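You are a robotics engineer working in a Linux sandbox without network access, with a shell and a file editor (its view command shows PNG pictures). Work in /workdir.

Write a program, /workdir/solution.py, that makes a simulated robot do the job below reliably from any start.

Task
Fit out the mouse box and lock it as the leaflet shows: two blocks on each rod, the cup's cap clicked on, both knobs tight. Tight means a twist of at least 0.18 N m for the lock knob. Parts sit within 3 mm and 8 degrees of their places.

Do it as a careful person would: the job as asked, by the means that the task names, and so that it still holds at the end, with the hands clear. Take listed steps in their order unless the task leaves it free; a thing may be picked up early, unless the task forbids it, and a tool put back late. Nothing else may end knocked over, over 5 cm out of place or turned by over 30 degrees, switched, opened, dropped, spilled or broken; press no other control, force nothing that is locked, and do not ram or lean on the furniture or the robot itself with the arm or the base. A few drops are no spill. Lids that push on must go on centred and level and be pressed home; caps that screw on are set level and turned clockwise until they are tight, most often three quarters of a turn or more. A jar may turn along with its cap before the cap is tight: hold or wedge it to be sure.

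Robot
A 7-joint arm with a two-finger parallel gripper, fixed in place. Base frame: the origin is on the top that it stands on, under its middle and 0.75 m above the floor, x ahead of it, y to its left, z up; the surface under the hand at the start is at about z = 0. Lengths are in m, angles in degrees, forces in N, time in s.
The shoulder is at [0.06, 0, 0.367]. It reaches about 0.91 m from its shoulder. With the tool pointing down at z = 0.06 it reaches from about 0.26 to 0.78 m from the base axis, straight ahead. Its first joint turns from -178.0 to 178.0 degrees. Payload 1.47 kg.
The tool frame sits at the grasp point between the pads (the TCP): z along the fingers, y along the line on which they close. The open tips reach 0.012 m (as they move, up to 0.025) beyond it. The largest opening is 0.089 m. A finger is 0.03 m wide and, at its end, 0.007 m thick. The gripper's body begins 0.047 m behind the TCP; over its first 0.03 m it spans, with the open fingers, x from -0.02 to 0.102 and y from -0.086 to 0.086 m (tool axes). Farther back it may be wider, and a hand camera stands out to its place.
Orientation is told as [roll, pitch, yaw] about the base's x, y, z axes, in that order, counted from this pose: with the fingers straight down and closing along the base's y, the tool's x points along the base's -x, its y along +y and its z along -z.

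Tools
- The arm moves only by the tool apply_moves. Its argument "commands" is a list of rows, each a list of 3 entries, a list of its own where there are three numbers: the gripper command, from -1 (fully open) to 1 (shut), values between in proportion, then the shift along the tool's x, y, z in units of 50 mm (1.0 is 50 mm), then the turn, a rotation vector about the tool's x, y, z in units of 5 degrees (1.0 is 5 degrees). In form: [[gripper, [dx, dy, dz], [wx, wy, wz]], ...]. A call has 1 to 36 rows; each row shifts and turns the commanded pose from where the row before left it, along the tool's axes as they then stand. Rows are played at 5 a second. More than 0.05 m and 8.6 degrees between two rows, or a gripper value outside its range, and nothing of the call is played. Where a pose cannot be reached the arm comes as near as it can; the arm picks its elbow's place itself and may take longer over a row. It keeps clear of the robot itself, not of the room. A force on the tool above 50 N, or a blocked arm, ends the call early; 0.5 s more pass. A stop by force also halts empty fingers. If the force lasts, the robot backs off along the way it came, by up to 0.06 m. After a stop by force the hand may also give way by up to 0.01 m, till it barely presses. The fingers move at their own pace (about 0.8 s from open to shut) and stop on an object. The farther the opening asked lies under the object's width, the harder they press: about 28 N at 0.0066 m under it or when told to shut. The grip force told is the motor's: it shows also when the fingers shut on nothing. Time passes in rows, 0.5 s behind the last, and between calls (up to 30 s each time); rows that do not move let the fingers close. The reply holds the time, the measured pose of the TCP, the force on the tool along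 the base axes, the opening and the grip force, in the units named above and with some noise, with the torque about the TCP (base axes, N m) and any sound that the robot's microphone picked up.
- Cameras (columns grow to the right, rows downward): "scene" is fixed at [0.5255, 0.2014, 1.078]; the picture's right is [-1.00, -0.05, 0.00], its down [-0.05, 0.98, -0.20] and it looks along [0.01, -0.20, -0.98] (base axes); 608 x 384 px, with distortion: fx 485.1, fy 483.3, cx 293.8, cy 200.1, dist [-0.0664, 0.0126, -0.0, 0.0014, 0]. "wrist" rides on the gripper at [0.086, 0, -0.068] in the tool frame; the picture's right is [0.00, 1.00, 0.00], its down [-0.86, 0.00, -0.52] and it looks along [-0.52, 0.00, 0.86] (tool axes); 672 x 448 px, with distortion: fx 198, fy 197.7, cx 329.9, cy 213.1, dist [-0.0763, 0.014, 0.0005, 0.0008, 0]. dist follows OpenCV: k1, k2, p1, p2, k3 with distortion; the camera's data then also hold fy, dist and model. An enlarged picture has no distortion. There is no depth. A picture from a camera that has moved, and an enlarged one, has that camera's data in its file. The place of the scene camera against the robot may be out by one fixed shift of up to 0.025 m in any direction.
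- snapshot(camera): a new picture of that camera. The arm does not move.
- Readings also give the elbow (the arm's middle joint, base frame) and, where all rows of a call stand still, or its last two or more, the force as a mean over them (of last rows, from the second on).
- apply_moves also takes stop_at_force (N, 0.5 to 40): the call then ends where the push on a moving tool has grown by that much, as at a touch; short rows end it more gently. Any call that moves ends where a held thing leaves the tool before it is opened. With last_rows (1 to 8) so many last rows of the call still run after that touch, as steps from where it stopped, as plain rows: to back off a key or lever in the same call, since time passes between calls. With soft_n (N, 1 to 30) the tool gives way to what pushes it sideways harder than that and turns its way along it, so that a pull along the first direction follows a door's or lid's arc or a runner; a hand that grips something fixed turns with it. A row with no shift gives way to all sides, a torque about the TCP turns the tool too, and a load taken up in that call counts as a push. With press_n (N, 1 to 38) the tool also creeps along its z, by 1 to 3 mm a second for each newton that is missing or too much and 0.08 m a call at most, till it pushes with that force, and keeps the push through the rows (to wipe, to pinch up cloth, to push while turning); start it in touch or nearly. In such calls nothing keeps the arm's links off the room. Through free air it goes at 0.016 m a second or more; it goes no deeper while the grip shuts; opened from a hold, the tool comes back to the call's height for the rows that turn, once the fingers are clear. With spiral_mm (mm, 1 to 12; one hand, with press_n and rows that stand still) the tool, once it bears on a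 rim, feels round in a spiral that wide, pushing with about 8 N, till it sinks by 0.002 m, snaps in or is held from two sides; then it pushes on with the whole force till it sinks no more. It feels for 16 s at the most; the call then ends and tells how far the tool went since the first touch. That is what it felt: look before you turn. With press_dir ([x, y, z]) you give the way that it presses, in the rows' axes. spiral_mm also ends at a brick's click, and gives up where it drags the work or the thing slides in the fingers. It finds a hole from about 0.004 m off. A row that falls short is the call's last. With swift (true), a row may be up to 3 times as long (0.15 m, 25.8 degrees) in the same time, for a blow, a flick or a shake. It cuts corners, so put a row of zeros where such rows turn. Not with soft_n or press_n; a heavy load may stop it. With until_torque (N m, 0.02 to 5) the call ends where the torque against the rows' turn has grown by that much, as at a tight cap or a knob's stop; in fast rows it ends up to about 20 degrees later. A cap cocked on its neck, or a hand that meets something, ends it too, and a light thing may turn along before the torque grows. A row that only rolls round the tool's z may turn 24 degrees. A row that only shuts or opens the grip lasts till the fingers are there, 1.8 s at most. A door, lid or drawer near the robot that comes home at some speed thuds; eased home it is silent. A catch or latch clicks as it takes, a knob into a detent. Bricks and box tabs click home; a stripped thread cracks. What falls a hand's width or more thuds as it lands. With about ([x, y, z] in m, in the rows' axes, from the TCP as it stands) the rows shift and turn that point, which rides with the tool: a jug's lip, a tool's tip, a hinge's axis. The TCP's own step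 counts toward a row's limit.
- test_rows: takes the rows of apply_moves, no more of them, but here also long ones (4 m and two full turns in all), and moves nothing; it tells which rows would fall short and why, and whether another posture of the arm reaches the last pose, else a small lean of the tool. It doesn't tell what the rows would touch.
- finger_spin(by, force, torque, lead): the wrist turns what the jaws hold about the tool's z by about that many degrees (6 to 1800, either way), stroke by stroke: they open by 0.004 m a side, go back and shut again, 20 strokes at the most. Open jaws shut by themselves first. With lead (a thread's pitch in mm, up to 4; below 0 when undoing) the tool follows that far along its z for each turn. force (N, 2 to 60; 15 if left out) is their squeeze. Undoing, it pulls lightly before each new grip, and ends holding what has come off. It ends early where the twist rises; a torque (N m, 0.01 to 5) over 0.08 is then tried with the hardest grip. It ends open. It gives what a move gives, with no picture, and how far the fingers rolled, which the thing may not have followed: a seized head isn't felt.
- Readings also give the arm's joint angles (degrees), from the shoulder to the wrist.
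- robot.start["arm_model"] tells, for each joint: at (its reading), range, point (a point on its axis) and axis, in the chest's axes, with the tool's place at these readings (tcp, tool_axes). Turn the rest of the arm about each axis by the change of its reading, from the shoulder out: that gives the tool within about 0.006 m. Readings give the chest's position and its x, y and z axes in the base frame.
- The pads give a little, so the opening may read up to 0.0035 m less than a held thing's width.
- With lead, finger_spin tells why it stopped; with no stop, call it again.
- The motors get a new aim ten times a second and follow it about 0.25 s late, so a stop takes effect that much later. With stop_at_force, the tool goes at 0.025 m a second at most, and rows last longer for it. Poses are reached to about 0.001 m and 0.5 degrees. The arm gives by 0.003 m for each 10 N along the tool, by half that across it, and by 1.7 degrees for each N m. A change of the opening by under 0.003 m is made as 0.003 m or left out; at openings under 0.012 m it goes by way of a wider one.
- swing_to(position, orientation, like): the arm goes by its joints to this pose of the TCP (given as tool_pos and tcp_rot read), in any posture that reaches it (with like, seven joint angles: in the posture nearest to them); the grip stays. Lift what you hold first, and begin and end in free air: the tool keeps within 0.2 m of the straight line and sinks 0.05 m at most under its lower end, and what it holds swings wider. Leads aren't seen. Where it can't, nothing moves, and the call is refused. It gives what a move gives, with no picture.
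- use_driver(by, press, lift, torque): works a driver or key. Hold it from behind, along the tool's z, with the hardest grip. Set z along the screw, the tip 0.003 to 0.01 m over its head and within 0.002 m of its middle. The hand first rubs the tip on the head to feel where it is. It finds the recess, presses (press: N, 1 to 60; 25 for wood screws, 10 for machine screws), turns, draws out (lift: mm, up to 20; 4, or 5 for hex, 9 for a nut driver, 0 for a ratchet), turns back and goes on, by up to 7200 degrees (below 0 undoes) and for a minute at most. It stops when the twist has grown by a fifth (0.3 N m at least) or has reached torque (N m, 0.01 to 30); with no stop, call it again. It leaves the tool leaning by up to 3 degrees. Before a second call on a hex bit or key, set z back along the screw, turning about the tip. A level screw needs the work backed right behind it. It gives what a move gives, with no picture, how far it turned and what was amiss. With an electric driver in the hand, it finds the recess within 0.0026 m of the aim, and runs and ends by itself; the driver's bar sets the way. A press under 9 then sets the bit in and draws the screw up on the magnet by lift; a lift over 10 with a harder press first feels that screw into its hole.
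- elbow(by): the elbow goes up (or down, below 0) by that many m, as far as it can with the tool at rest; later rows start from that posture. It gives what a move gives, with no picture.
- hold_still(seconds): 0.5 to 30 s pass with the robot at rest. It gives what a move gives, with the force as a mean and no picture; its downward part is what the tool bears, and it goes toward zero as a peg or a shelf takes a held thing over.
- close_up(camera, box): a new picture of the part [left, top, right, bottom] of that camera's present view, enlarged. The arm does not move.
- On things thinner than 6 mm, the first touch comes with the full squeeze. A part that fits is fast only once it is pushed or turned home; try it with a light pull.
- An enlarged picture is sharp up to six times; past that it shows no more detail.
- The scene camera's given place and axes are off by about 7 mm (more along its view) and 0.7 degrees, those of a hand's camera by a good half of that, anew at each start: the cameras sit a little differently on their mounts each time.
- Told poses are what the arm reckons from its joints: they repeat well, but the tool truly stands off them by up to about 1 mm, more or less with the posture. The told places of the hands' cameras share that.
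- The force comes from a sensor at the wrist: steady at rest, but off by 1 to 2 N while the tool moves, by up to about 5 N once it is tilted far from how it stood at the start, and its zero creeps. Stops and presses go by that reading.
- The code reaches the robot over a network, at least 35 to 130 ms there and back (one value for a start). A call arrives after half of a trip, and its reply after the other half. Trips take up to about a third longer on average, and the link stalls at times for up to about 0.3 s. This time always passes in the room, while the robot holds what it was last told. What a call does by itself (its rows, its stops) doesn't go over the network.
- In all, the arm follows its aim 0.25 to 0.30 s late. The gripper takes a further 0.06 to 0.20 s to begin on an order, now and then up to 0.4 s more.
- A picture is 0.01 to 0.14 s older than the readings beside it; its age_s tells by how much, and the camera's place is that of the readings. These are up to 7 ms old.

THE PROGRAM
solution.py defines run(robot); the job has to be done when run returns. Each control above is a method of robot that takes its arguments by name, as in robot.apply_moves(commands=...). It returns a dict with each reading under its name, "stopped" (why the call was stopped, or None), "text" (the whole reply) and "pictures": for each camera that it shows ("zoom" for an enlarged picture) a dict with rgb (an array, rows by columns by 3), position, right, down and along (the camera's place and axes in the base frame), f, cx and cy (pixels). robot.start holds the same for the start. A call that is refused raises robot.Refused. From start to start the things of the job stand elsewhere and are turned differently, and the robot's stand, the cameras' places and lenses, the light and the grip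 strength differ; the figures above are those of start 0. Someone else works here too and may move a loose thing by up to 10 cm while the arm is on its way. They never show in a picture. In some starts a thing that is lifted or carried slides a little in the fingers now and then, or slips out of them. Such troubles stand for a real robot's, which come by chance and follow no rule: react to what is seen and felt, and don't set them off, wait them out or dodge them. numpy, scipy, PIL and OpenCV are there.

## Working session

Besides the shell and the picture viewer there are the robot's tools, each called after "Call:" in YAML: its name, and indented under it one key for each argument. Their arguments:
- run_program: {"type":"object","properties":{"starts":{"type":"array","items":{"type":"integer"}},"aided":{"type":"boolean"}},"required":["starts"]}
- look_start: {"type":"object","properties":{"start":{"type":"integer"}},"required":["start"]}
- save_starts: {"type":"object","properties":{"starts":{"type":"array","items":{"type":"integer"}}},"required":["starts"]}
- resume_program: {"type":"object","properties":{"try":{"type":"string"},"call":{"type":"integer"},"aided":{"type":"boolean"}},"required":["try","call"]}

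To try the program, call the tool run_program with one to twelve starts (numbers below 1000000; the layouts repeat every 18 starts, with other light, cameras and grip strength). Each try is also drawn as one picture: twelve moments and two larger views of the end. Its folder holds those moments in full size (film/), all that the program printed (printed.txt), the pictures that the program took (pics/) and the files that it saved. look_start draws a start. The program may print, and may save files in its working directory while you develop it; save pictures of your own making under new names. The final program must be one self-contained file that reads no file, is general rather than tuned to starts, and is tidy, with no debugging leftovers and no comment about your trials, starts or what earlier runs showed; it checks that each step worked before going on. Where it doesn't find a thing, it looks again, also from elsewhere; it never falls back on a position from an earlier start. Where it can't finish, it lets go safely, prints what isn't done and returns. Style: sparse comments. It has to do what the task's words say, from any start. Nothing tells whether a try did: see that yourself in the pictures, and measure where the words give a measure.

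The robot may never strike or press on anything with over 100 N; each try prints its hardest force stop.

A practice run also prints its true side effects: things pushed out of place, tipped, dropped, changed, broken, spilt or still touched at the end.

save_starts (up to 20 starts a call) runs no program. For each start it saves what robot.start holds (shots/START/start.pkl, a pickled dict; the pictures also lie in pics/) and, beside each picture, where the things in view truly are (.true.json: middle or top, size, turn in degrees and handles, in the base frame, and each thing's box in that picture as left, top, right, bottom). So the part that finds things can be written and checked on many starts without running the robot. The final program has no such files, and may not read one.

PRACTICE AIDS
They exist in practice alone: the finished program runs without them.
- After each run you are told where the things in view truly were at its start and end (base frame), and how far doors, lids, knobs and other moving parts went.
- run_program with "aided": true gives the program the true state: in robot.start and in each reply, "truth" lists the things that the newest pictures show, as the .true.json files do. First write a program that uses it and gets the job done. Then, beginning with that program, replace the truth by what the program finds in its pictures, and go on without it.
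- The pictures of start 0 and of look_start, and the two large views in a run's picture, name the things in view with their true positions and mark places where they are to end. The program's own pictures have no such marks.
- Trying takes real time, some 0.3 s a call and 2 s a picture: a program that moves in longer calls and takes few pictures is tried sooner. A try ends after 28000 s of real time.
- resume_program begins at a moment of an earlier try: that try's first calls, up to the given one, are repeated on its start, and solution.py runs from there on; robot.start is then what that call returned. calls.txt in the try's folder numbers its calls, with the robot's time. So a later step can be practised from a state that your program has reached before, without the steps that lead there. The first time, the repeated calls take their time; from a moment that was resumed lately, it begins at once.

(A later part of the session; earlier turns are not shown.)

View /workdir/dev/out/sheet0.png

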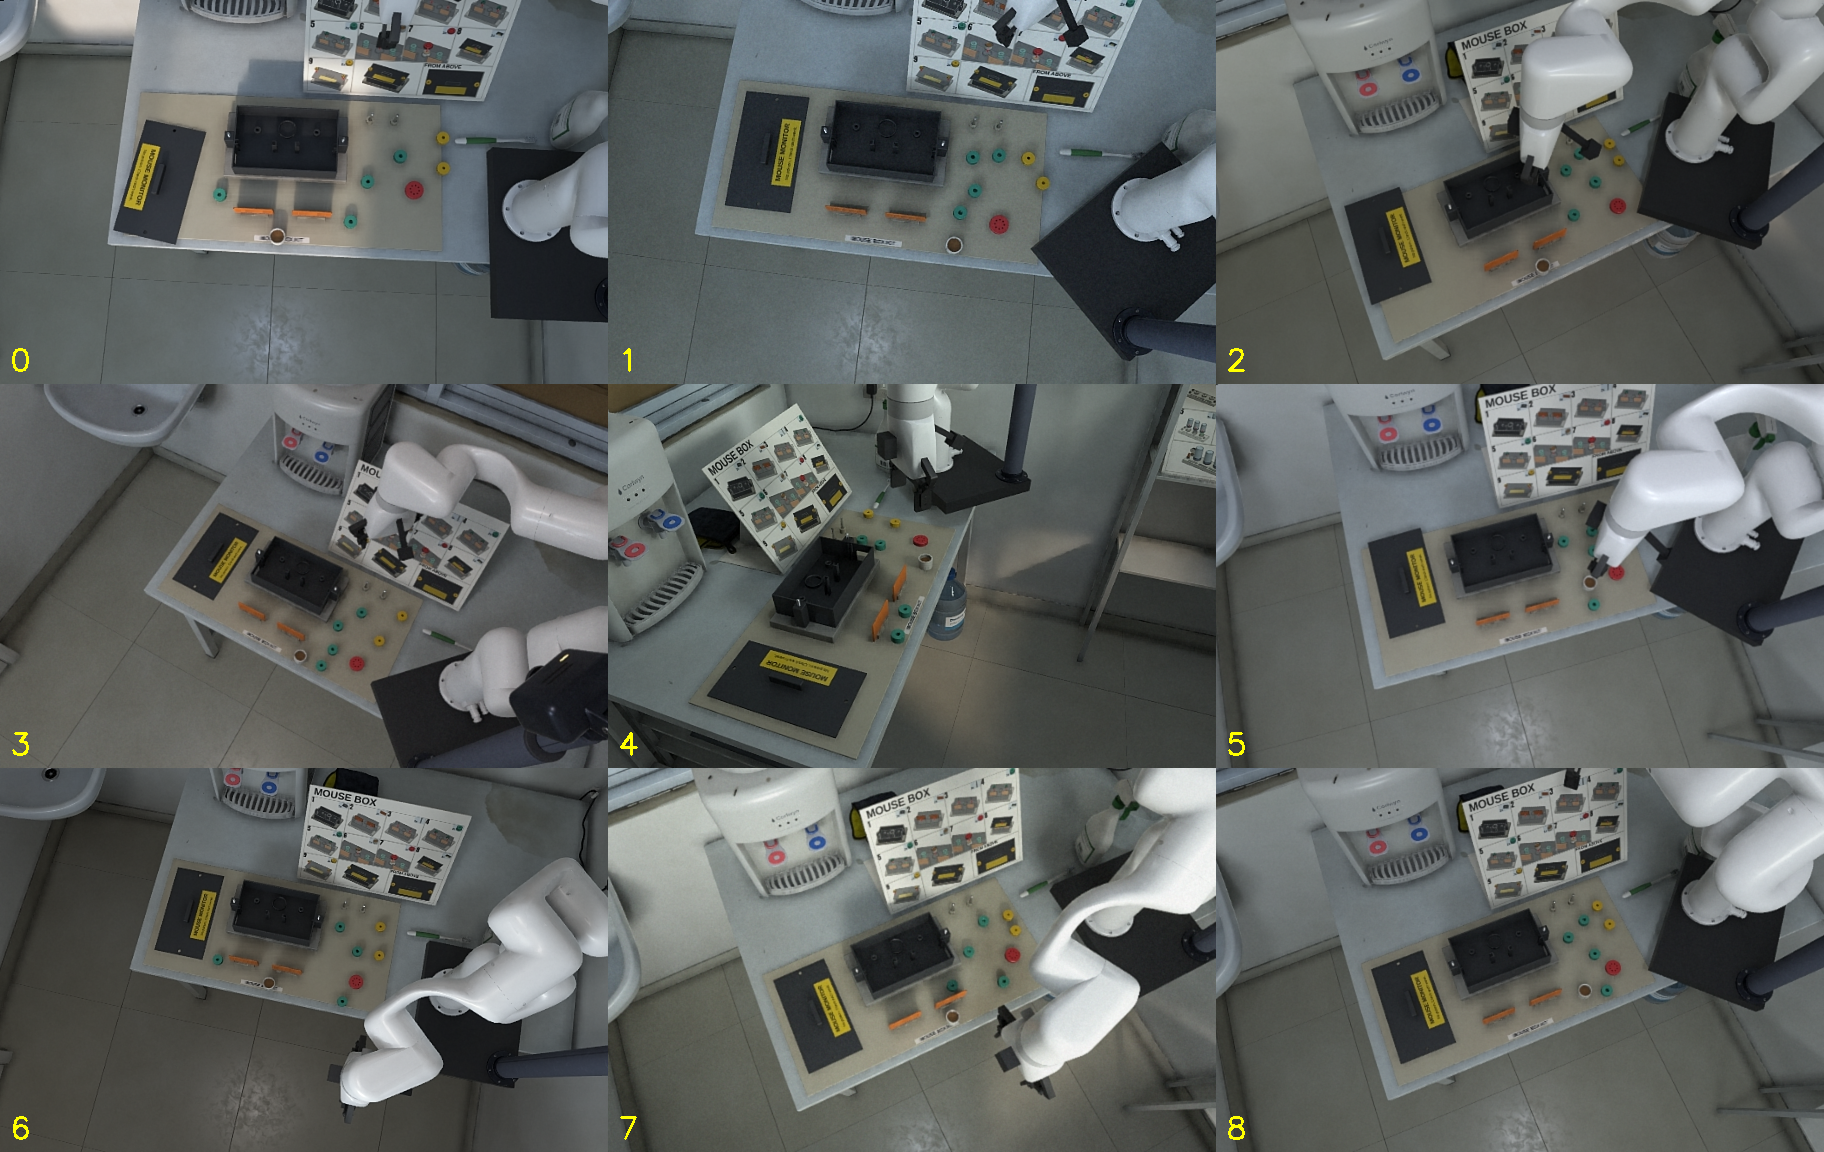

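View /workdir/dev/out/sheet1.png

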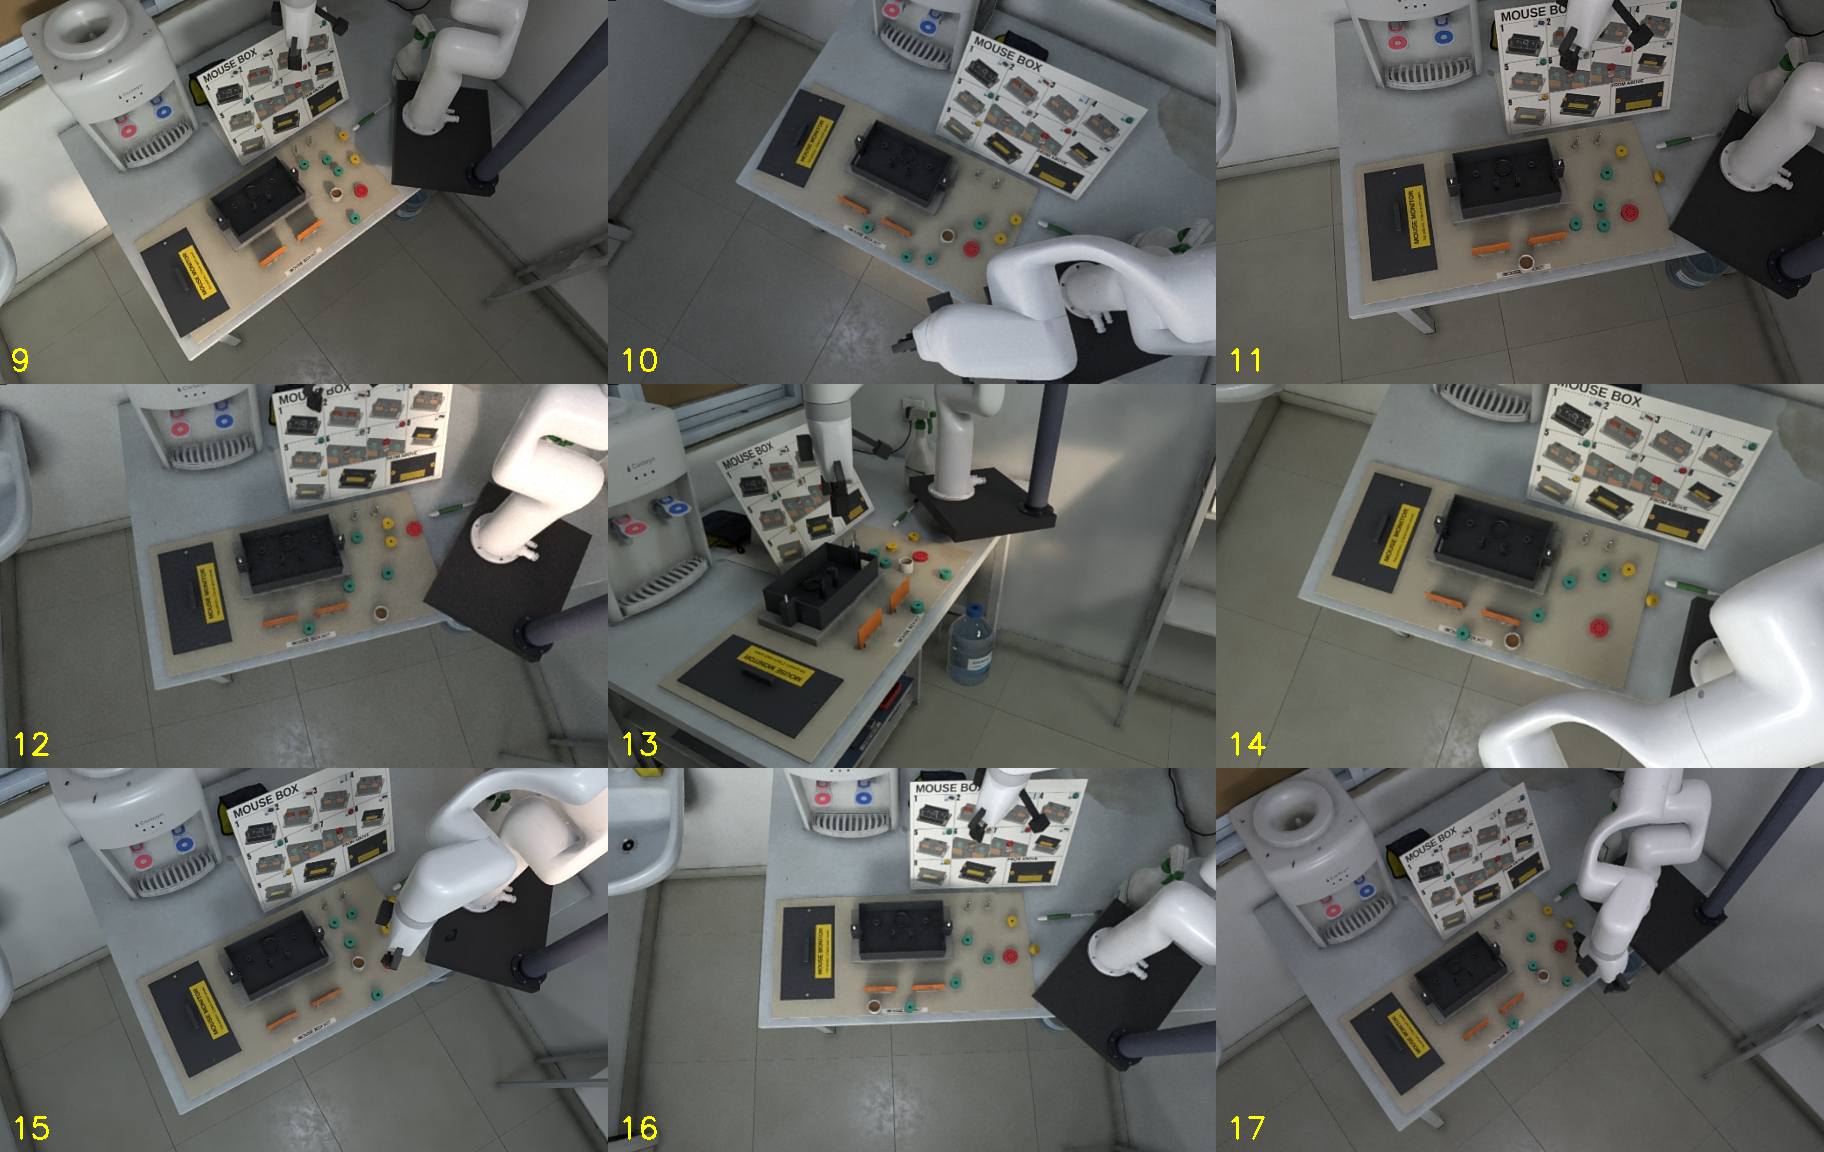

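```bash
cd /workdir; cat > solution.py <<'E'
import numpy as np
def run(robot):
    print(robot.start['text'])
    for b in ([245,0,425,140],[250,10,340,80],[325,0,420,70],[260,50,350,135],[330,40,425,115]):
        r=robot.close_up(camera='scene',box=b)
        print({k:(v if k!='rgb' else v.shape) for k,v in r['pictures']['zoom'].items()})
    print(r.keys())
    print(r['text'])
E
```

```text
(no output)
```

Call:
run_program:
  starts: [7]

```text
start 7: the program ran to its end; ended at 0 s after 5 calls; force stops 0; side effects: none; picture: runs/003_start7/film.png
truly, at the start (base frame, m): baffle middle [0.627, 0.015, 0.03], turned 180.0 degrees; bait rod middle [0.38, -0.21, 0.029], turned 180.0 degrees; bait block middle [0.396, -0.083, 0.013], turned 129.0 degrees; bait block middle [0.478, -0.019, 0.013], turned 79.0 degrees; baffle middle [0.503, 0.015, 0.03], turned 180.0 degrees; bait rod middle [0.325, -0.21, 0.029], turned 180.0 degrees; bait block middle [0.318, -0.145, 0.013], turned 180.0 degrees; bait block middle [0.355, 0.028, 0.013], turned -128.0 degrees; lure cup middle [0.517, 0.056, 0.018], turned -52.0 degrees; box lid middle [0.82, -0.1, 0.017], turned -90.0 degrees; lock knob middle [0.25, -0.132, 0.014], turned -168.0 degrees; lock knob middle [0.255, -0.083, 0.014], turned 180.0 degrees; vented cap middle [0.295, -0.027, 0.01], turned -86.0 degrees; mouse box kit board middle [0.565, -0.09, 0.01], turned 180.0 degrees; mouse box middle [0.565, -0.135, 0.051], turned 180.0 degrees
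truly, at the end (base frame, m): baffle middle [0.627, 0.015, 0.03], turned 180.0 degrees; bait rod middle [0.38, -0.21, 0.029], turned 180.0 degrees; bait block middle [0.396, -0.083, 0.013], turned 129.0 degrees; bait block middle [0.478, -0.019, 0.013], turned 79.0 degrees; baffle middle [0.503, 0.015, 0.03], turned 180.0 degrees; bait rod middle [0.325, -0.21, 0.029], turned 180.0 degrees; bait block middle [0.318, -0.145, 0.013], turned 180.0 degrees; bait block middle [0.355, 0.028, 0.013], turned -128.0 degrees; lure cup middle [0.517, 0.056, 0.018], turned -52.0 degrees; box lid middle [0.82, -0.1, 0.017], turned -90.0 degrees; lock knob middle [0.25, -0.132, 0.014], turned -168.0 degrees; lock knob middle [0.255, -0.083, 0.014], turned 180.0 degrees; vented cap middle [0.295, -0.027, 0.01], turned -86.0 degrees; mouse box kit board middle [0.565, -0.09, 0.01], turned 180.0 degrees; mouse box middle [0.565, -0.135, 0.051], turned 180.0 degrees
clock: 0.0
tool_pos: [0.492, 0.2077, 0.256]
tcp_rot: [0.0, 0.0, 0.0]
contact_force: [0.0, 0.0, 0.0]
torque: [0.0, 0.0, 0.0]
finger_gap: 0.0889
finger_force: 0.1
joint angles: [2.6, 7.2, 23.7, 121.4, -3.6, 52.2, -151.6]
elbow: [0.1431, 0.0252, 0.6519]
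chest position: [0.0003, 0.0001, 0.367]
chest axes: [[1.0, -0.0004, 0.0], [0.0004, 1.0, 0.0], [0.0, 0.0, 1.0]]
{'position': array([0.7176, 0.2065, 1.0356]), 'right': array([-0.908,  0.419,  0.   ]), 'down': array([ 0.3955,  0.8571, -0.3302]), 'along': array([-0.1384, -0.2998, -0.9439]), 'f': 1104.0, 'cx': 192.4, 'cy': 544.4, 'age_s': 0.048, 'rgb': (384, 608, 3)}
{'position': array([0.7176, 0.2065, 1.0356]), 'right': array([-0.908,  0.419,  0.   ]), 'down': array([ 0.3955,  0.8571, -0.3302]), 'along': array([-0.1384, -0.2998, -0.9439]), 'f': 2202.6, 'cx': 298.3, 'cy': 1025.7, 'age_s': 0.051, 'rgb': (384, 608, 3)}
{'position': array([0.7176, 0.2065, 1.0356]), 'right': array([-0.908,  0.419,  0.   ]), 'down': array([ 0.3955,  0.8571, -0.3302]), 'along': array([-0.1384, -0.2998, -0.9439]), 'f': 2170.7, 'cx': -113.6, 'cy': 1070.1, 'age_s': 0.032, 'rgb': (384, 608, 3)}
{'position': array([0.7176, 0.2065, 1.0356]), 'right': array([-0.908,  0.419,  0.   ]), 'down': array([ 0.3955,  0.8571, -0.3302]), 'along': array([-0.1384, -0.2998, -0.9439]), 'f': 1842.6, 'cx': 254.1, 'cy': 673.7, 'age_s': 0.035, 'rgb': (384, 608, 3)}
{'position': array([0.7176, 0.2065, 1.0356]), 'right': array([-0.908,  0.419,  0.   ]), 'down': array([ 0.3955,  0.8571, -0.3302]), 'along': array([-0.1384, -0.2998, -0.9439]), 'f': 2059.2, 'cx': -115.6, 'cy': 808.2, 'age_s': 0.049, 'rgb': (384, 608, 3)}
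dict_keys(['stopped', 'text', '4.95 times; it has an f, cx and cy of its own', 'pictures'])
4.95 times; it has an f, cx and cy of its own
```

```bash
cd /workdir; ls -R runs/003_start7; cat runs/003_start7/calls.txt
```

```text
runs/003_start7:
calls.txt
film
film.png
pics
printed.txt
solution.py

runs/003_start7/film:
00_0s.png
01_0s.png
02_0s.png
03_0s.png
04_0s.png
05_0s.png
06_0s.png
07_0s.png
08_0s.png
09_0s.png
10_0s.png
11_0s.png

runs/003_start7/pics:
000_scene.json
000_scene.png
000_wrist.json
000_wrist.png
001_zoom.json
001_zoom.png
002_zoom.json
002_zoom.png
003_zoom.json
003_zoom.png
004_zoom.json
004_zoom.png
005_zoom.json
005_zoom.png
1 0.1 s close_up
2 0.1 s close_up
3 0.2 s close_up
4 0.3 s close_up
5 0.4 s close_up
```

View /workdir/runs/003_start7/film.png

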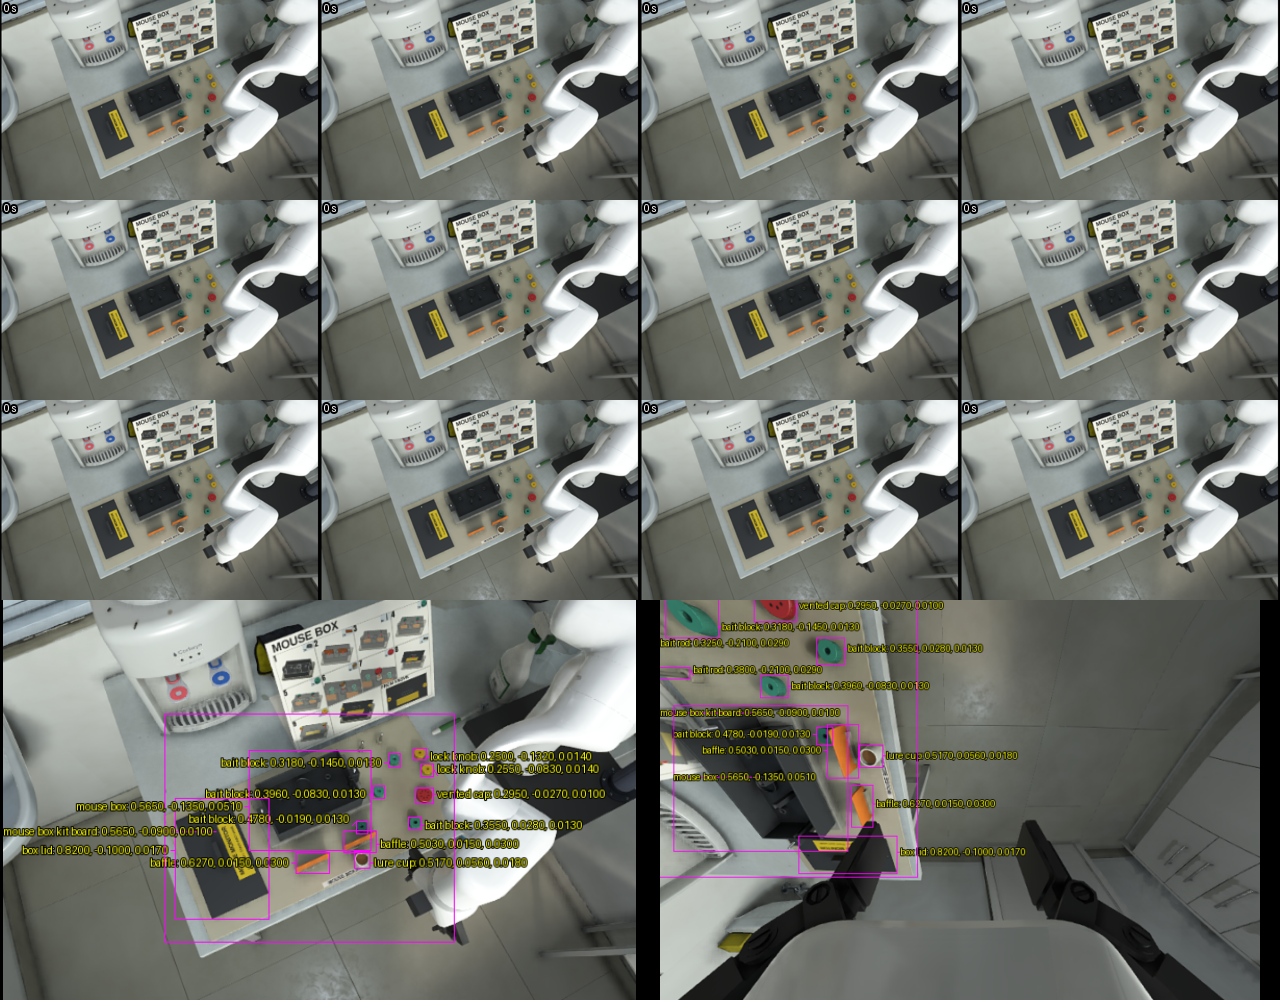

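```bash
cd /workdir; python3 -c "
import cv2,numpy as np
a=[cv2.imread(f'runs/003_start7/pics/00{i}_zoom.png') for i in range(2,6)]
im=np.vstack([np.hstack(a[:2]),np.hstack(a[2:])])
cv2.imwrite('dev/out/a.png',cv2.resize(im,None,fx=1.5,fy=1.5,interpolation=cv2.INTER_CUBIC))"
```

```text
(no output)
```

View /workdir/dev/out/a.png

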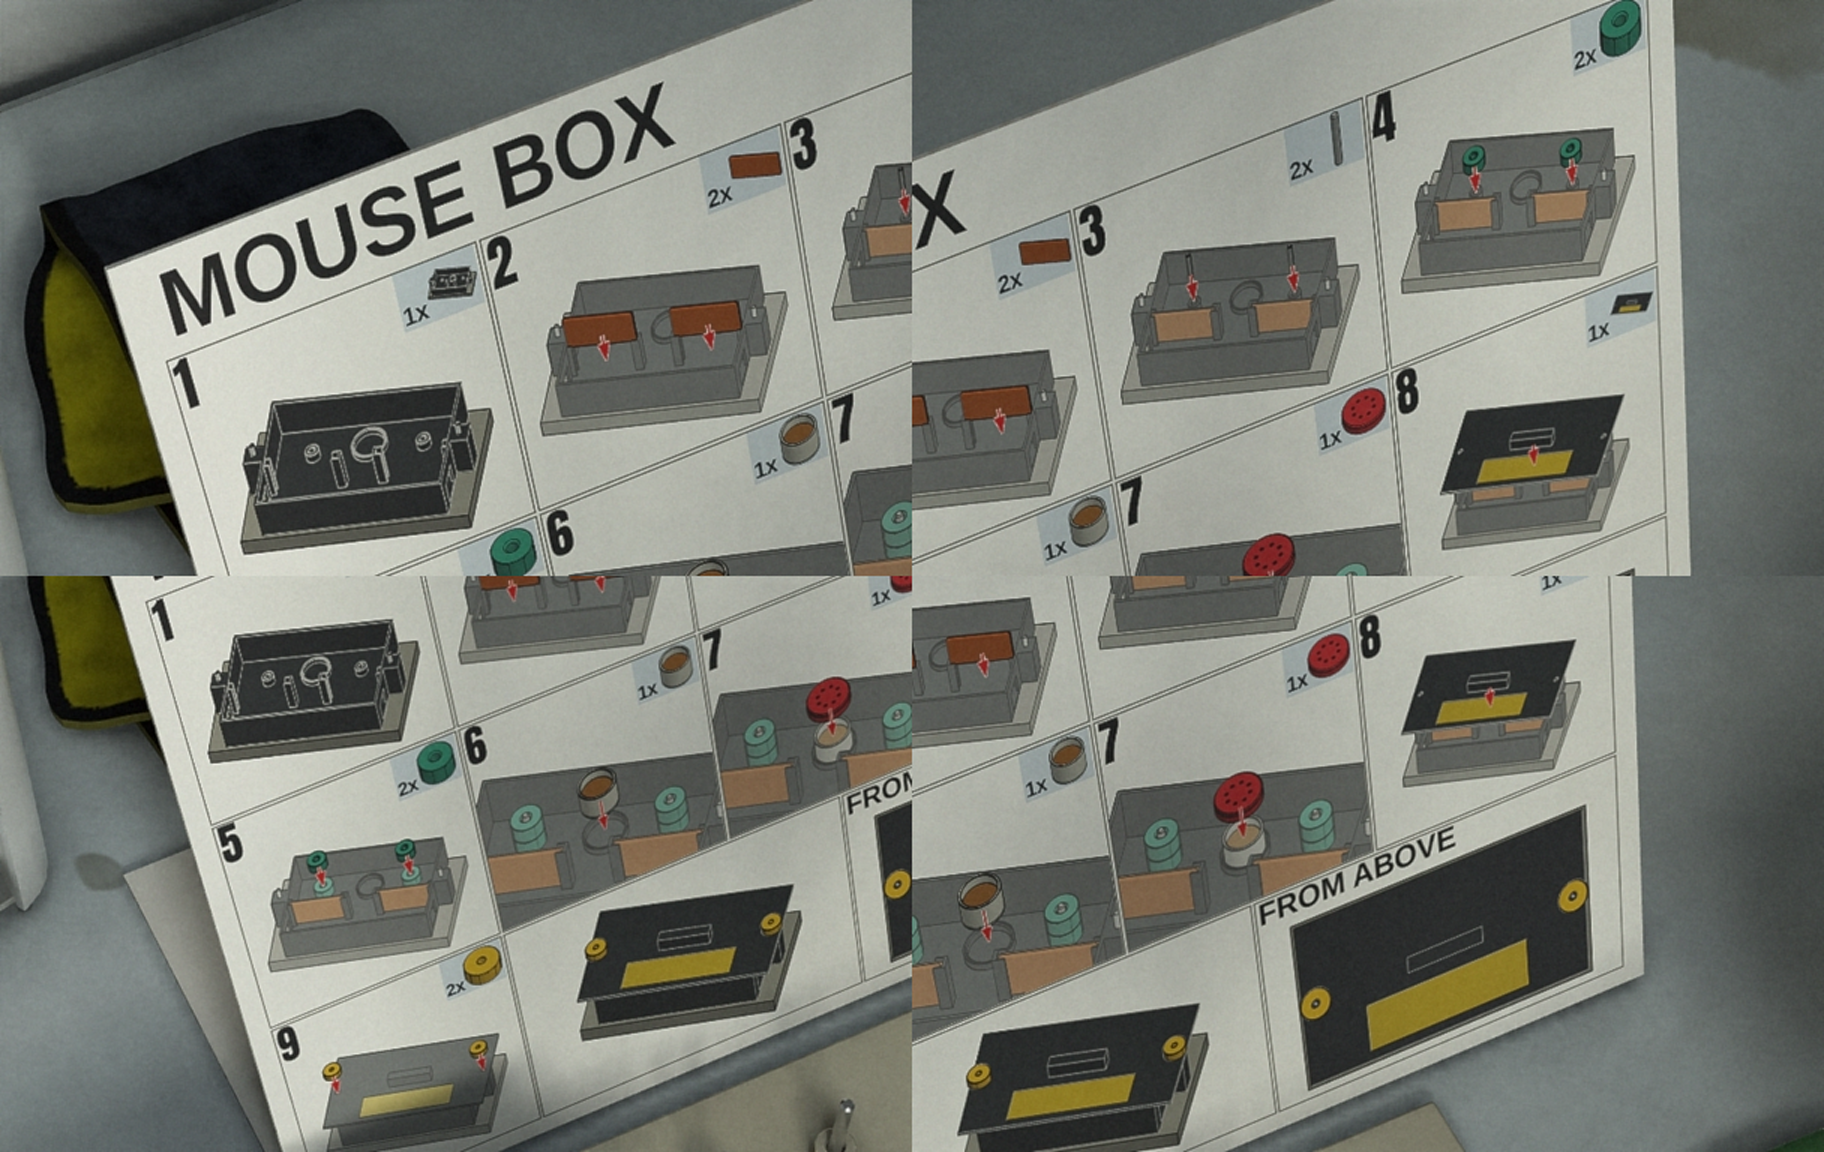

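```bash
cd /workdir; cat > dev/base.py <<'E'
import numpy as np, time, pickle
from scipy.spatial.transform import Rotation as Rot
R0=np.diag([-1.,1,-1])
def rot(rpy): return Rot.from_euler('xyz',rpy,degrees=True).as_matrix()@R0
def rpy(R): return Rot.from_matrix(R@R0).as_euler('xyz',degrees=True)
class Arm:
    def __init__(s,robot):
        s.r=robot; s.last=robot.start; s.g=-1
    def pose(s): return np.array(s.last['tool_pos']),rot(s.last['tcp_rot'])
    def rows(s,p1,R1,step=0.045,ang=8,p0=None,R0_=None):
        p,R=s.pose()
        if p0 is not None: p,R=p0,R0_
        w=Rot.from_matrix(R.T@R1).as_rotvec()
        n=int(max(1,np.ceil(np.linalg.norm(p1-p)/step),np.ceil(np.degrees(np.linalg.norm(w))/ang)))
        out=[];d=(np.array(p1)-p)/n
        for i in range(n):
            out.append([s.g,(R.T@d/0.05).tolist(),(np.degrees(w)/n/5).tolist()])
            R=R@Rot.from_rotvec(w/n).as_matrix()
        return out
    def go(s,p1,e,step=0.045,**k):
        R1=rot(e) if np.ndim(e)==1 else e
        rows=s.rows(np.array(p1,float),R1,step)
        t=time.time()
        s.last=s.r.apply_moves(commands=rows,**k)
        l=s.last
        print('go',np.round(p1,4),np.round(rpy(R1),1),'->',l['tool_pos'],l['tcp_rot'],l['contact_force'],l['stopped'],'t',l['clock'])
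        return s.last
    def swing(s,p,e,**k):
        s.last=s.r.swing_to(position=list(map(float,p)),orientation=list(map(float,e)),**k)
        print('swing',s.last['text'])
E
cat dev/base.py > solution.py; cat >> solution.py <<'E'
def run(robot):
    a=Arm(robot)
    a.swing([0.5,-0.05,0.3],[0,0,180])
    print(a.last.keys())
    r=a.go([0.5,-0.135,0.22],[0,0,180])
    print(r['text'],r.keys(),r['pictures'].keys())
    r=robot.snapshot(camera='wrist'); print(r['text'],r.keys(),r['pictures'].keys())
    a.go([0.565,-0.135,0.16],[0,0,180])
    robot.snapshot(camera='wrist')
    robot.close_up(camera='wrist',box=[186,60,486,260])
    a.go([0.565,-0.135,0.16],[0,0,90])
    robot.snapshot(camera='wrist')
    robot.close_up(camera='wrist',box=[146,60,526,313])
    a.go([0.565,-0.135,0.16],[0,0,180])
    a.go([0.565,-0.135,0.16],[0,0,-90])
    robot.snapshot(camera='wrist')
    r=robot.close_up(camera='wrist',box=[146,60,526,313])
    print({k:(v if k!='rgb' else v.shape) for k,v in r['pictures']['zoom'].items()})
    for p in ([0.78,-0.1,0.03],[0.82,-0.1,0.03],[0.86,-0.1,0.03],[0.2,-0.08,0.015],[0.22,-0.08,0.015],[0.25,-0.08,0.015]):
        for y in (-90,-170):
            print(p,y,robot.test_rows(commands=a.rows(np.array(p),rot([0,0,y])))['text'])
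    print(robot.hold_still(seconds=1)['text'])
E
```

```text
(no output)
```

Call:
run_program:
  starts: [7]

```text
start 7: the program ran to its end; ended at 18 s after 26 calls; force stops 0; side effects: none; picture: runs/004_start7/film.png
truly, at the start (base frame, m): baffle middle [0.627, 0.015, 0.03], turned 180.0 degrees; bait rod middle [0.38, -0.21, 0.029], turned 180.0 degrees; bait block middle [0.396, -0.083, 0.013], turned 129.0 degrees; bait block middle [0.478, -0.019, 0.013], turned 79.0 degrees; baffle middle [0.503, 0.015, 0.03], turned 180.0 degrees; bait rod middle [0.325, -0.21, 0.029], turned 180.0 degrees; bait block middle [0.318, -0.145, 0.013], turned 180.0 degrees; bait block middle [0.355, 0.028, 0.013], turned -128.0 degrees; lure cup middle [0.517, 0.056, 0.018], turned -52.0 degrees; box lid middle [0.82, -0.1, 0.017], turned -90.0 degrees; lock knob middle [0.25, -0.132, 0.014], turned -168.0 degrees; lock knob middle [0.255, -0.083, 0.014], turned 180.0 degrees; vented cap middle [0.295, -0.027, 0.01], turned -86.0 degrees; mouse box kit board middle [0.565, -0.09, 0.01], turned 180.0 degrees; mouse box middle [0.565, -0.135, 0.051], turned 180.0 degrees
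truly, at the end (base frame, m): baffle middle [0.627, 0.015, 0.03], turned 180.0 degrees; bait rod middle [0.38, -0.21, 0.029], turned 180.0 degrees; bait block middle [0.396, -0.083, 0.013], turned 129.0 degrees; bait block middle [0.478, -0.019, 0.013], turned 79.0 degrees; baffle middle [0.503, 0.015, 0.03], turned 180.0 degrees; bait rod middle [0.325, -0.21, 0.029], turned 180.0 degrees; bait block middle [0.318, -0.145, 0.013], turned 180.0 degrees; bait block middle [0.355, 0.028, 0.013], turned -128.0 degrees; lure cup middle [0.517, 0.056, 0.018], turned -52.0 degrees; box lid middle [0.82, -0.1, 0.017], turned -90.0 degrees; lock knob middle [0.25, -0.132, 0.014], turned -168.0 degrees; lock knob middle [0.255, -0.083, 0.014], turned 180.0 degrees; vented cap middle [0.295, -0.027, 0.01], turned -86.0 degrees; mouse box middle [0.565, -0.135, 0.051], turned 180.0 degrees; mouse box kit board middle [0.565, -0.09, 0.01], turned 180.0 degrees; blue cold water paddle middle [0.648, -0.45, 0.2], turned to -0.0 degrees (shut 0.0, open 20.0)
truly, parts that move: blue cold water paddle turns from 0 (shut) to 20 (open) degrees: -0 at the start, -0 to -0 on the way, -0 at the end
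5]), 'down': array([-0.0045, -0.8569,  0.5154]), 'along': array([-0.0044, -0.5154, -0.8569]), 'f': 317.1, 'cx': 325.7, 'cy': 272.8, 'age_s': 0.022, 'rgb': (448, 672, 3)}
[0.78, -0.1, 0.03] -90 would fall short: row 6 (row 6: the arm is stretched; short by 0.009 m and 0.0 degrees; no clear posture reaches the last pose from here; it does with the tool turned by [0.0, -15.0, 0.0] degrees about the base axes)
[0.78, -0.1, 0.03] -170 would fall short: row 10 (row 10: the arm is stretched; short by 0.008 m and 2.0 degrees; no clear posture reaches the last pose from here; it does with the tool turned by [5.0, -30.0, 0.0] degrees about the base axes)
[0.82, -0.1, 0.03] -90 would fall short: row 6, 7 (row 6: the arm is stretched; short by 0.011 m and 0.0 degrees; no clear posture reaches the last pose from here; it does with the tool turned by [0.0, -30.0, 0.0] degrees about the base axes)
[0.82, -0.1, 0.03] -170 would fall short: row 9, 10 (row 9: the arm is stretched; short by 0.021 m and 5.0 degrees; no clear posture reaches the last pose from here)
[0.86, -0.1, 0.03] -90 would fall short: row 6, 7, 8 (row 6: the arm is stretched; short by 0.013 m and 0.0 degrees; no clear posture reaches the last pose from here)
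[0.86, -0.1, 0.03] -170 would fall short: row 8, 9, 10 (row 8: the arm is stretched; short by 0.029 m and 7.0 degrees; no clear posture reaches the last pose from here)
[0.2, -0.08, 0.015] -90 would fall short: row 9 (row 9: the arm would meet the robot's body; short by 0.03 m and 0.0 degrees; no clear posture reaches the last pose from here; it does with the tool turned by [0.0, 30.0, 0.0] degrees about the base axes)
[0.2, -0.08, 0.015] -170 every row is in reach
[0.22, -0.08, 0.015] -90 would fall short: row 9 (row 9: the arm would meet the robot's body; short by 0.008 m and 0.0 degrees; no clear posture reaches the last pose from here; it does with the tool turned by [0.0, 15.0, 0.0] degrees about the base axes)
[0.22, -0.08, 0.015] -170 every row is in reach
[0.25, -0.08, 0.015] -90 every row is in reach
[0.25, -0.08, 0.015] -170 every row is in reach
clock: 17.7
tool_pos: [0.5654, -0.1353, 0.1595]
tcp_rot: [0.0, 0.1, -90.3]
contact_force: [0.1, 0.0, 0.0]
mean force: [0.14, 0.07, -0.06]
torque: [-0.01, 0.02, -0.01]
finger_gap: 0.0889
finger_force: 0.0
joint angles: [-31.0, 24.5, 16.8, 115.5, -10.2, 41.5, -97.6]
elbow: [0.2109, -0.0729, 0.6128]
chest position: [0.0003, 0.0001, 0.367]
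chest axes: [[1.0, 0.0, 0.0], [0.0, 1.0, 0.0], [0.0, 0.0, 1.0]]
```

```bash
cd /workdir; head -c 3500 runs/004_start7/printed.txt; ls runs/004_start7/pics; cat runs/004_start7/calls.txt | head -16
```

```text
swing clock: 3.6
tool_pos: [0.4999, -0.0505, 0.2997]
tcp_rot: [-0.1, 0.0, -179.9]
contact_force: [0.0, 0.2, -0.1]
torque: [-0.03, 0.0, 0.0]
finger_gap: 0.0889
finger_force: 0.1
joint angles: [-10.7, -3.3, 4.1, 125.4, 0.4, 58.0, -6.9]
elbow: [0.0949, -0.003, 0.6629]
chest position: [0.0003, 0.0001, 0.367]
chest axes: [[1.0, 0.0, 0.0], [0.0, 1.0, 0.0], [0.0, 0.0, 1.0]]
dict_keys(['stopped', 'text', 'clock', 'tool_pos', 'tcp_rot', 'contact_force', 'torque', 'finger_gap', 'finger_force', 'joint angles', 'elbow', 'chest position', 'chest axes', 'pictures'])
go [ 0.5   -0.135  0.22 ] [  0.   0. 180.] -> [0.4996, -0.135, 0.2209] [-0.2, 0.0, -179.9] [-0.2, -0.2, 0.1] None t 4.8
clock: 4.8
tool_pos: [0.4996, -0.135, 0.2209]
tcp_rot: [-0.2, 0.0, -179.9]
contact_force: [-0.2, -0.2, 0.1]
torque: [0.02, -0.02, 0.01]
finger_gap: 0.0889
finger_force: 0.1
joint angles: [-15.9, 6.5, -1.2, 127.9, 0.5, 45.7, -17.6]
elbow: [0.1419, -0.0249, 0.652]
joints allow a turn about the tool's z of: [190.0, -160.0]
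chest position: [0.0003, 0.0001, 0.367]
chest axes: [[1.0, 0.0, 0.0], [0.0, 1.0, 0.0], [0.0, 0.0, 1.0]] dict_keys(['stopped', 'text', 'clock', 'tool_pos', 'tcp_rot', 'contact_force', 'torque', 'finger_gap', 'finger_force', 'joint angles', 'elbow', "joints allow a turn about the tool's z of", 'chest position', 'chest axes', 'pictures']) dict_keys([])
taken dict_keys(['stopped', 'text', 'taken', 'pictures']) dict_keys(['wrist'])
go [ 0.565 -0.135  0.16 ] [  0.   0. 180.] -> [0.5658, -0.1357, 0.1593] [0.3, -0.3, -180.0] [0.0, 0.1, 0.0] None t 5.9
go [ 0.565 -0.135  0.16 ] [ 0.  0. 90.] -> [0.5648, -0.1347, 0.1611] [-0.1, 0.0, 89.7] [0.2, 0.3, -0.1] None t 9.0
go [ 0.565 -0.135  0.16 ] [  0.   0. 180.] -> [0.5643, -0.1346, 0.1595] [0.2, 0.1, -179.7] [0.1, 0.3, -0.1] None t 12.2
go [ 0.565 -0.135  0.16 ] [  0.   0. -90.] -> [0.5658, -0.1353, 0.16] [0.0, 0.1, -90.1] [0.3, 0.1, 0.0] None t 15.2
{'position': array([ 0.5654, -0.0482,  0.228 ]), 'right': array([ 1.    , -0.0062, -0.0015]), 'down': array([-0.0045, -0.8569,  0.5154]), 'along': array([-0.0044, -0.5154, -0.8569]), 'f': 317.1, 'cx': 325.7, 'cy': 272.8, 'age_s': 0.022, 'rgb': (448, 672, 3)}
[0.78, -0.1, 0.03] -90 would fall short: row 6 (row 6: the arm is stretched; short by 0.009 m and 0.0 degrees; no clear posture reaches the last pose from here; it does with the tool turned by [0.0, -15.0, 0.0] degrees about the base axes)
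[0.78, -0.1, 0.03] -170 would fall short: row 10 (row 10: the arm is stretched; short by 0.008 m and 2.0 degrees; no clear posture reaches the last pose from here; it does with the tool turned by [5.0, -30.0, 0.0] degrees about the base axes)
[0.82, -0.1, 0.03] -90 would fall short: row 6, 7 (row 6: the arm is stretched; short by 0.011 m and 0.0 degrees; no clear posture reaches the last pose from here; it does with the tool turned by [0.0, -30.0, 0.0] degrees about the base axes)
[0.82, -0.1, 0.03] -170 would fall short: row 9, 10 (row 9: the arm is stretched; short by 0.021 m and 5.0 degrees; no clear posture reaches the last pose from here)
[0.86, -0.1, 0.03] -90 would fall short: row 6, 7, 8 (row 6: the arm is stretched; short by 0.013 m and 0.0 degrees; no clear posture reaches the last pose from here)
[0.86, -0.1, 0.03] -170 would fall short: row 8, 9, 10 (row 8: the arm is stretched; short by 0.029 m and 7.0 degrees; no clear posture reaches the last pose from here)
[0.2, -0.08, 0.015] -90 would fall short: row 9 (row 9: the arm would meet the robot's body; short by 0.03 m an000_scene.json
000_scene.png
000_wrist.json
000_wrist.png
003_wrist.json
003_wrist.png
006_wrist.json
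006_wrist.png
007_zoom.json
007_zoom.png
009_wrist.json
009_wrist.png
010_zoom.json
010_zoom.png
014_wrist.json
014_wrist.png
015_zoom.json
015_zoom.png
1 3.6 s swing_to
2 4.8 s apply_moves
3 4.8 s snapshot
4 5.9 s apply_moves
5 5.9 s snapshot
6 6.0 s close_up
7 9.0 s apply_moves
8 9.1 s snapshot
9 9.2 s close_up
10 12.2 s apply_moves
11 15.2 s apply_moves
12 15.2 s snapshot
13 15.3 s close_up
14 15.4 s test_rows
15 15.4 s test_rows
16 15.5 s test_rows
```

```bash
cd /workdir; cat > dev/mont.py <<'E'
import sys,cv2,numpy as np
# usage: mont.py out cols gamma scale files...
out,cols,gam,sc=sys.argv[1],int(sys.argv[2]),float(sys.argv[3]),float(sys.argv[4])
a=[]
for f in sys.argv[5:]:
    im=cv2.imread(f)
    im=(255*(im/255.)**gam).astype(np.uint8)
    im=cv2.resize(im,(int(672*sc),int(448*sc)),interpolation=cv2.INTER_AREA if sc<1 else cv2.INTER_CUBIC)
    cv2.putText(im,f.split('/')[-1][:-4],(4,14),0,0.45,(0,255,255),1)
    a.append(im)
while len(a)%cols: a.append(np.zeros_like(a[0]))
cv2.imwrite(out,np.vstack([np.hstack(a[i:i+cols]) for i in range(0,len(a),cols)]))
E
P=runs/004_start7/pics; python3 dev/mont.py dev/out/a.png 2 0.6 1.3 $P/006_wrist.png $P/007_zoom.png $P/010_zoom.png $P/015_zoom.png
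```

```text
(no output)
```

View /workdir/dev/out/a.png

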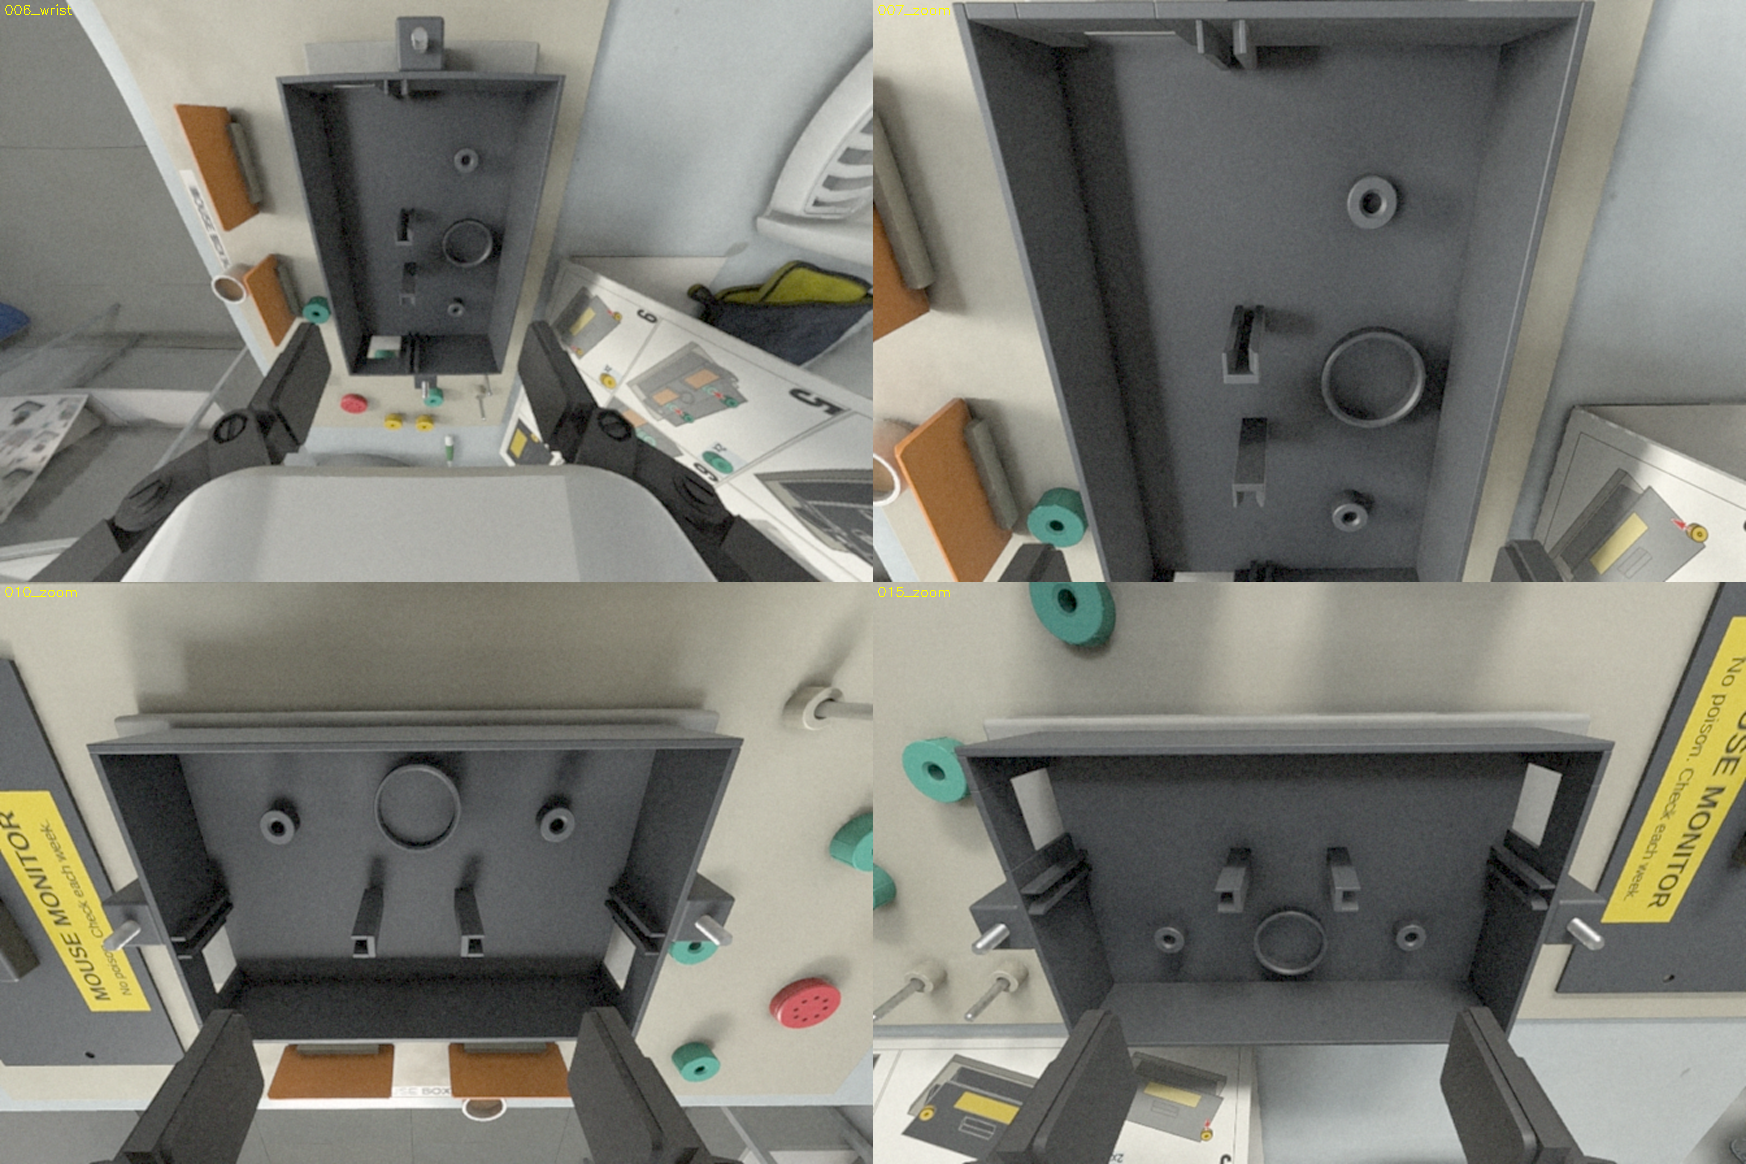

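```bash
cd /workdir; cat >> dev/base.py <<'E'
    def cam(s):
        p,R=s.pose()
        C=R@np.array([[0,1,0],[-.856,0,-.517],[-.517,0,.856]]).T
        return p+R@[0.086,0,-0.068],C
    def zoom(s,X,half):
        c,C=s.cam(); v=C.T@(np.array(X)-c); w=s.r.start['pictures']['wrist']
        x,y=v[:2]/v[2]; r2=x*x+y*y; k=1+w['dist'][0]*r2+w['dist'][1]*r2*r2
        u,vv=w['f']*x*k+w['cx'],w['f']*y*k+w['cy']
        h=max(half*w['f']/v[2],448/12)
        b=[max(0,u-1.5*h),max(0,vv-h),min(672,u+1.5*h),min(448,vv+h)]
        return s.r.close_up(camera='wrist',box=[int(round(q)) for q in b])['pictures']['zoom']
E
cat dev/base.py > solution.py; cat >> solution.py <<'E'
def run(robot):
    a=Arm(robot)
    a.swing([0.5,-0.05,0.3],[0,0,180])
    B=np.array([0.565,-0.135,0])
    def at(p,yaw):
        a.go(B+p,[0,0,yaw]); a.go(B+p,[0,0,yaw]); robot.hold_still(seconds=0.5)
    for yaw,p in ((90,[0,0,.15]),(180,[0,0,.15]),(-90,[0,0,.15])):
        at(p,yaw)
        a.zoom(B+[0,0,.05],0.1)
        for X,h in (([.06,-.03,.03],.02),([-.06,-.03,.03],.02),([0,-.03,.03],.03),([0,.01,.06],.025),([.115,0.005,.075],.025),([-.115,0.005,.075],.025)):
            a.zoom(B+X,h)
    at([-.062,.15,.13],-90); a.zoom(B+[-.062,.15,.03],.04)
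    at([-.062,.15,.13],180); a.zoom(B+[-.062,.15,.03],.04)
    at([-.062,.15,.13],90); a.zoom(B+[-.062,.15,.03],.04)
    for yaw in (90,180,-90):
        at([-.2,-.02,.15],yaw)
        at([-.2,-.06,.12],yaw); a.zoom(B+[-.21,-.075,.03],.04)
        at([-.2,-.02,.15],yaw)
    for yaw in (-90,180,90):
        at([-.27,.05,.08],yaw)
        for X in ([.318,-.145,.015],[.255,-.083,.015],[.295,-.027,.01]): a.zoom(X,.022)
    at([-.05,.19,.16],90)
    for yaw in (90,180):
        at([-.05,.19,.12],yaw); a.zoom([.517,.056,.02],.025)
    at([0,.1,.2],180)
    at([.17,.035,.17],180); robot.snapshot(camera='wrist'); a.zoom([.82,-.1,.02],.11)
E
```

```text
(no output)
```

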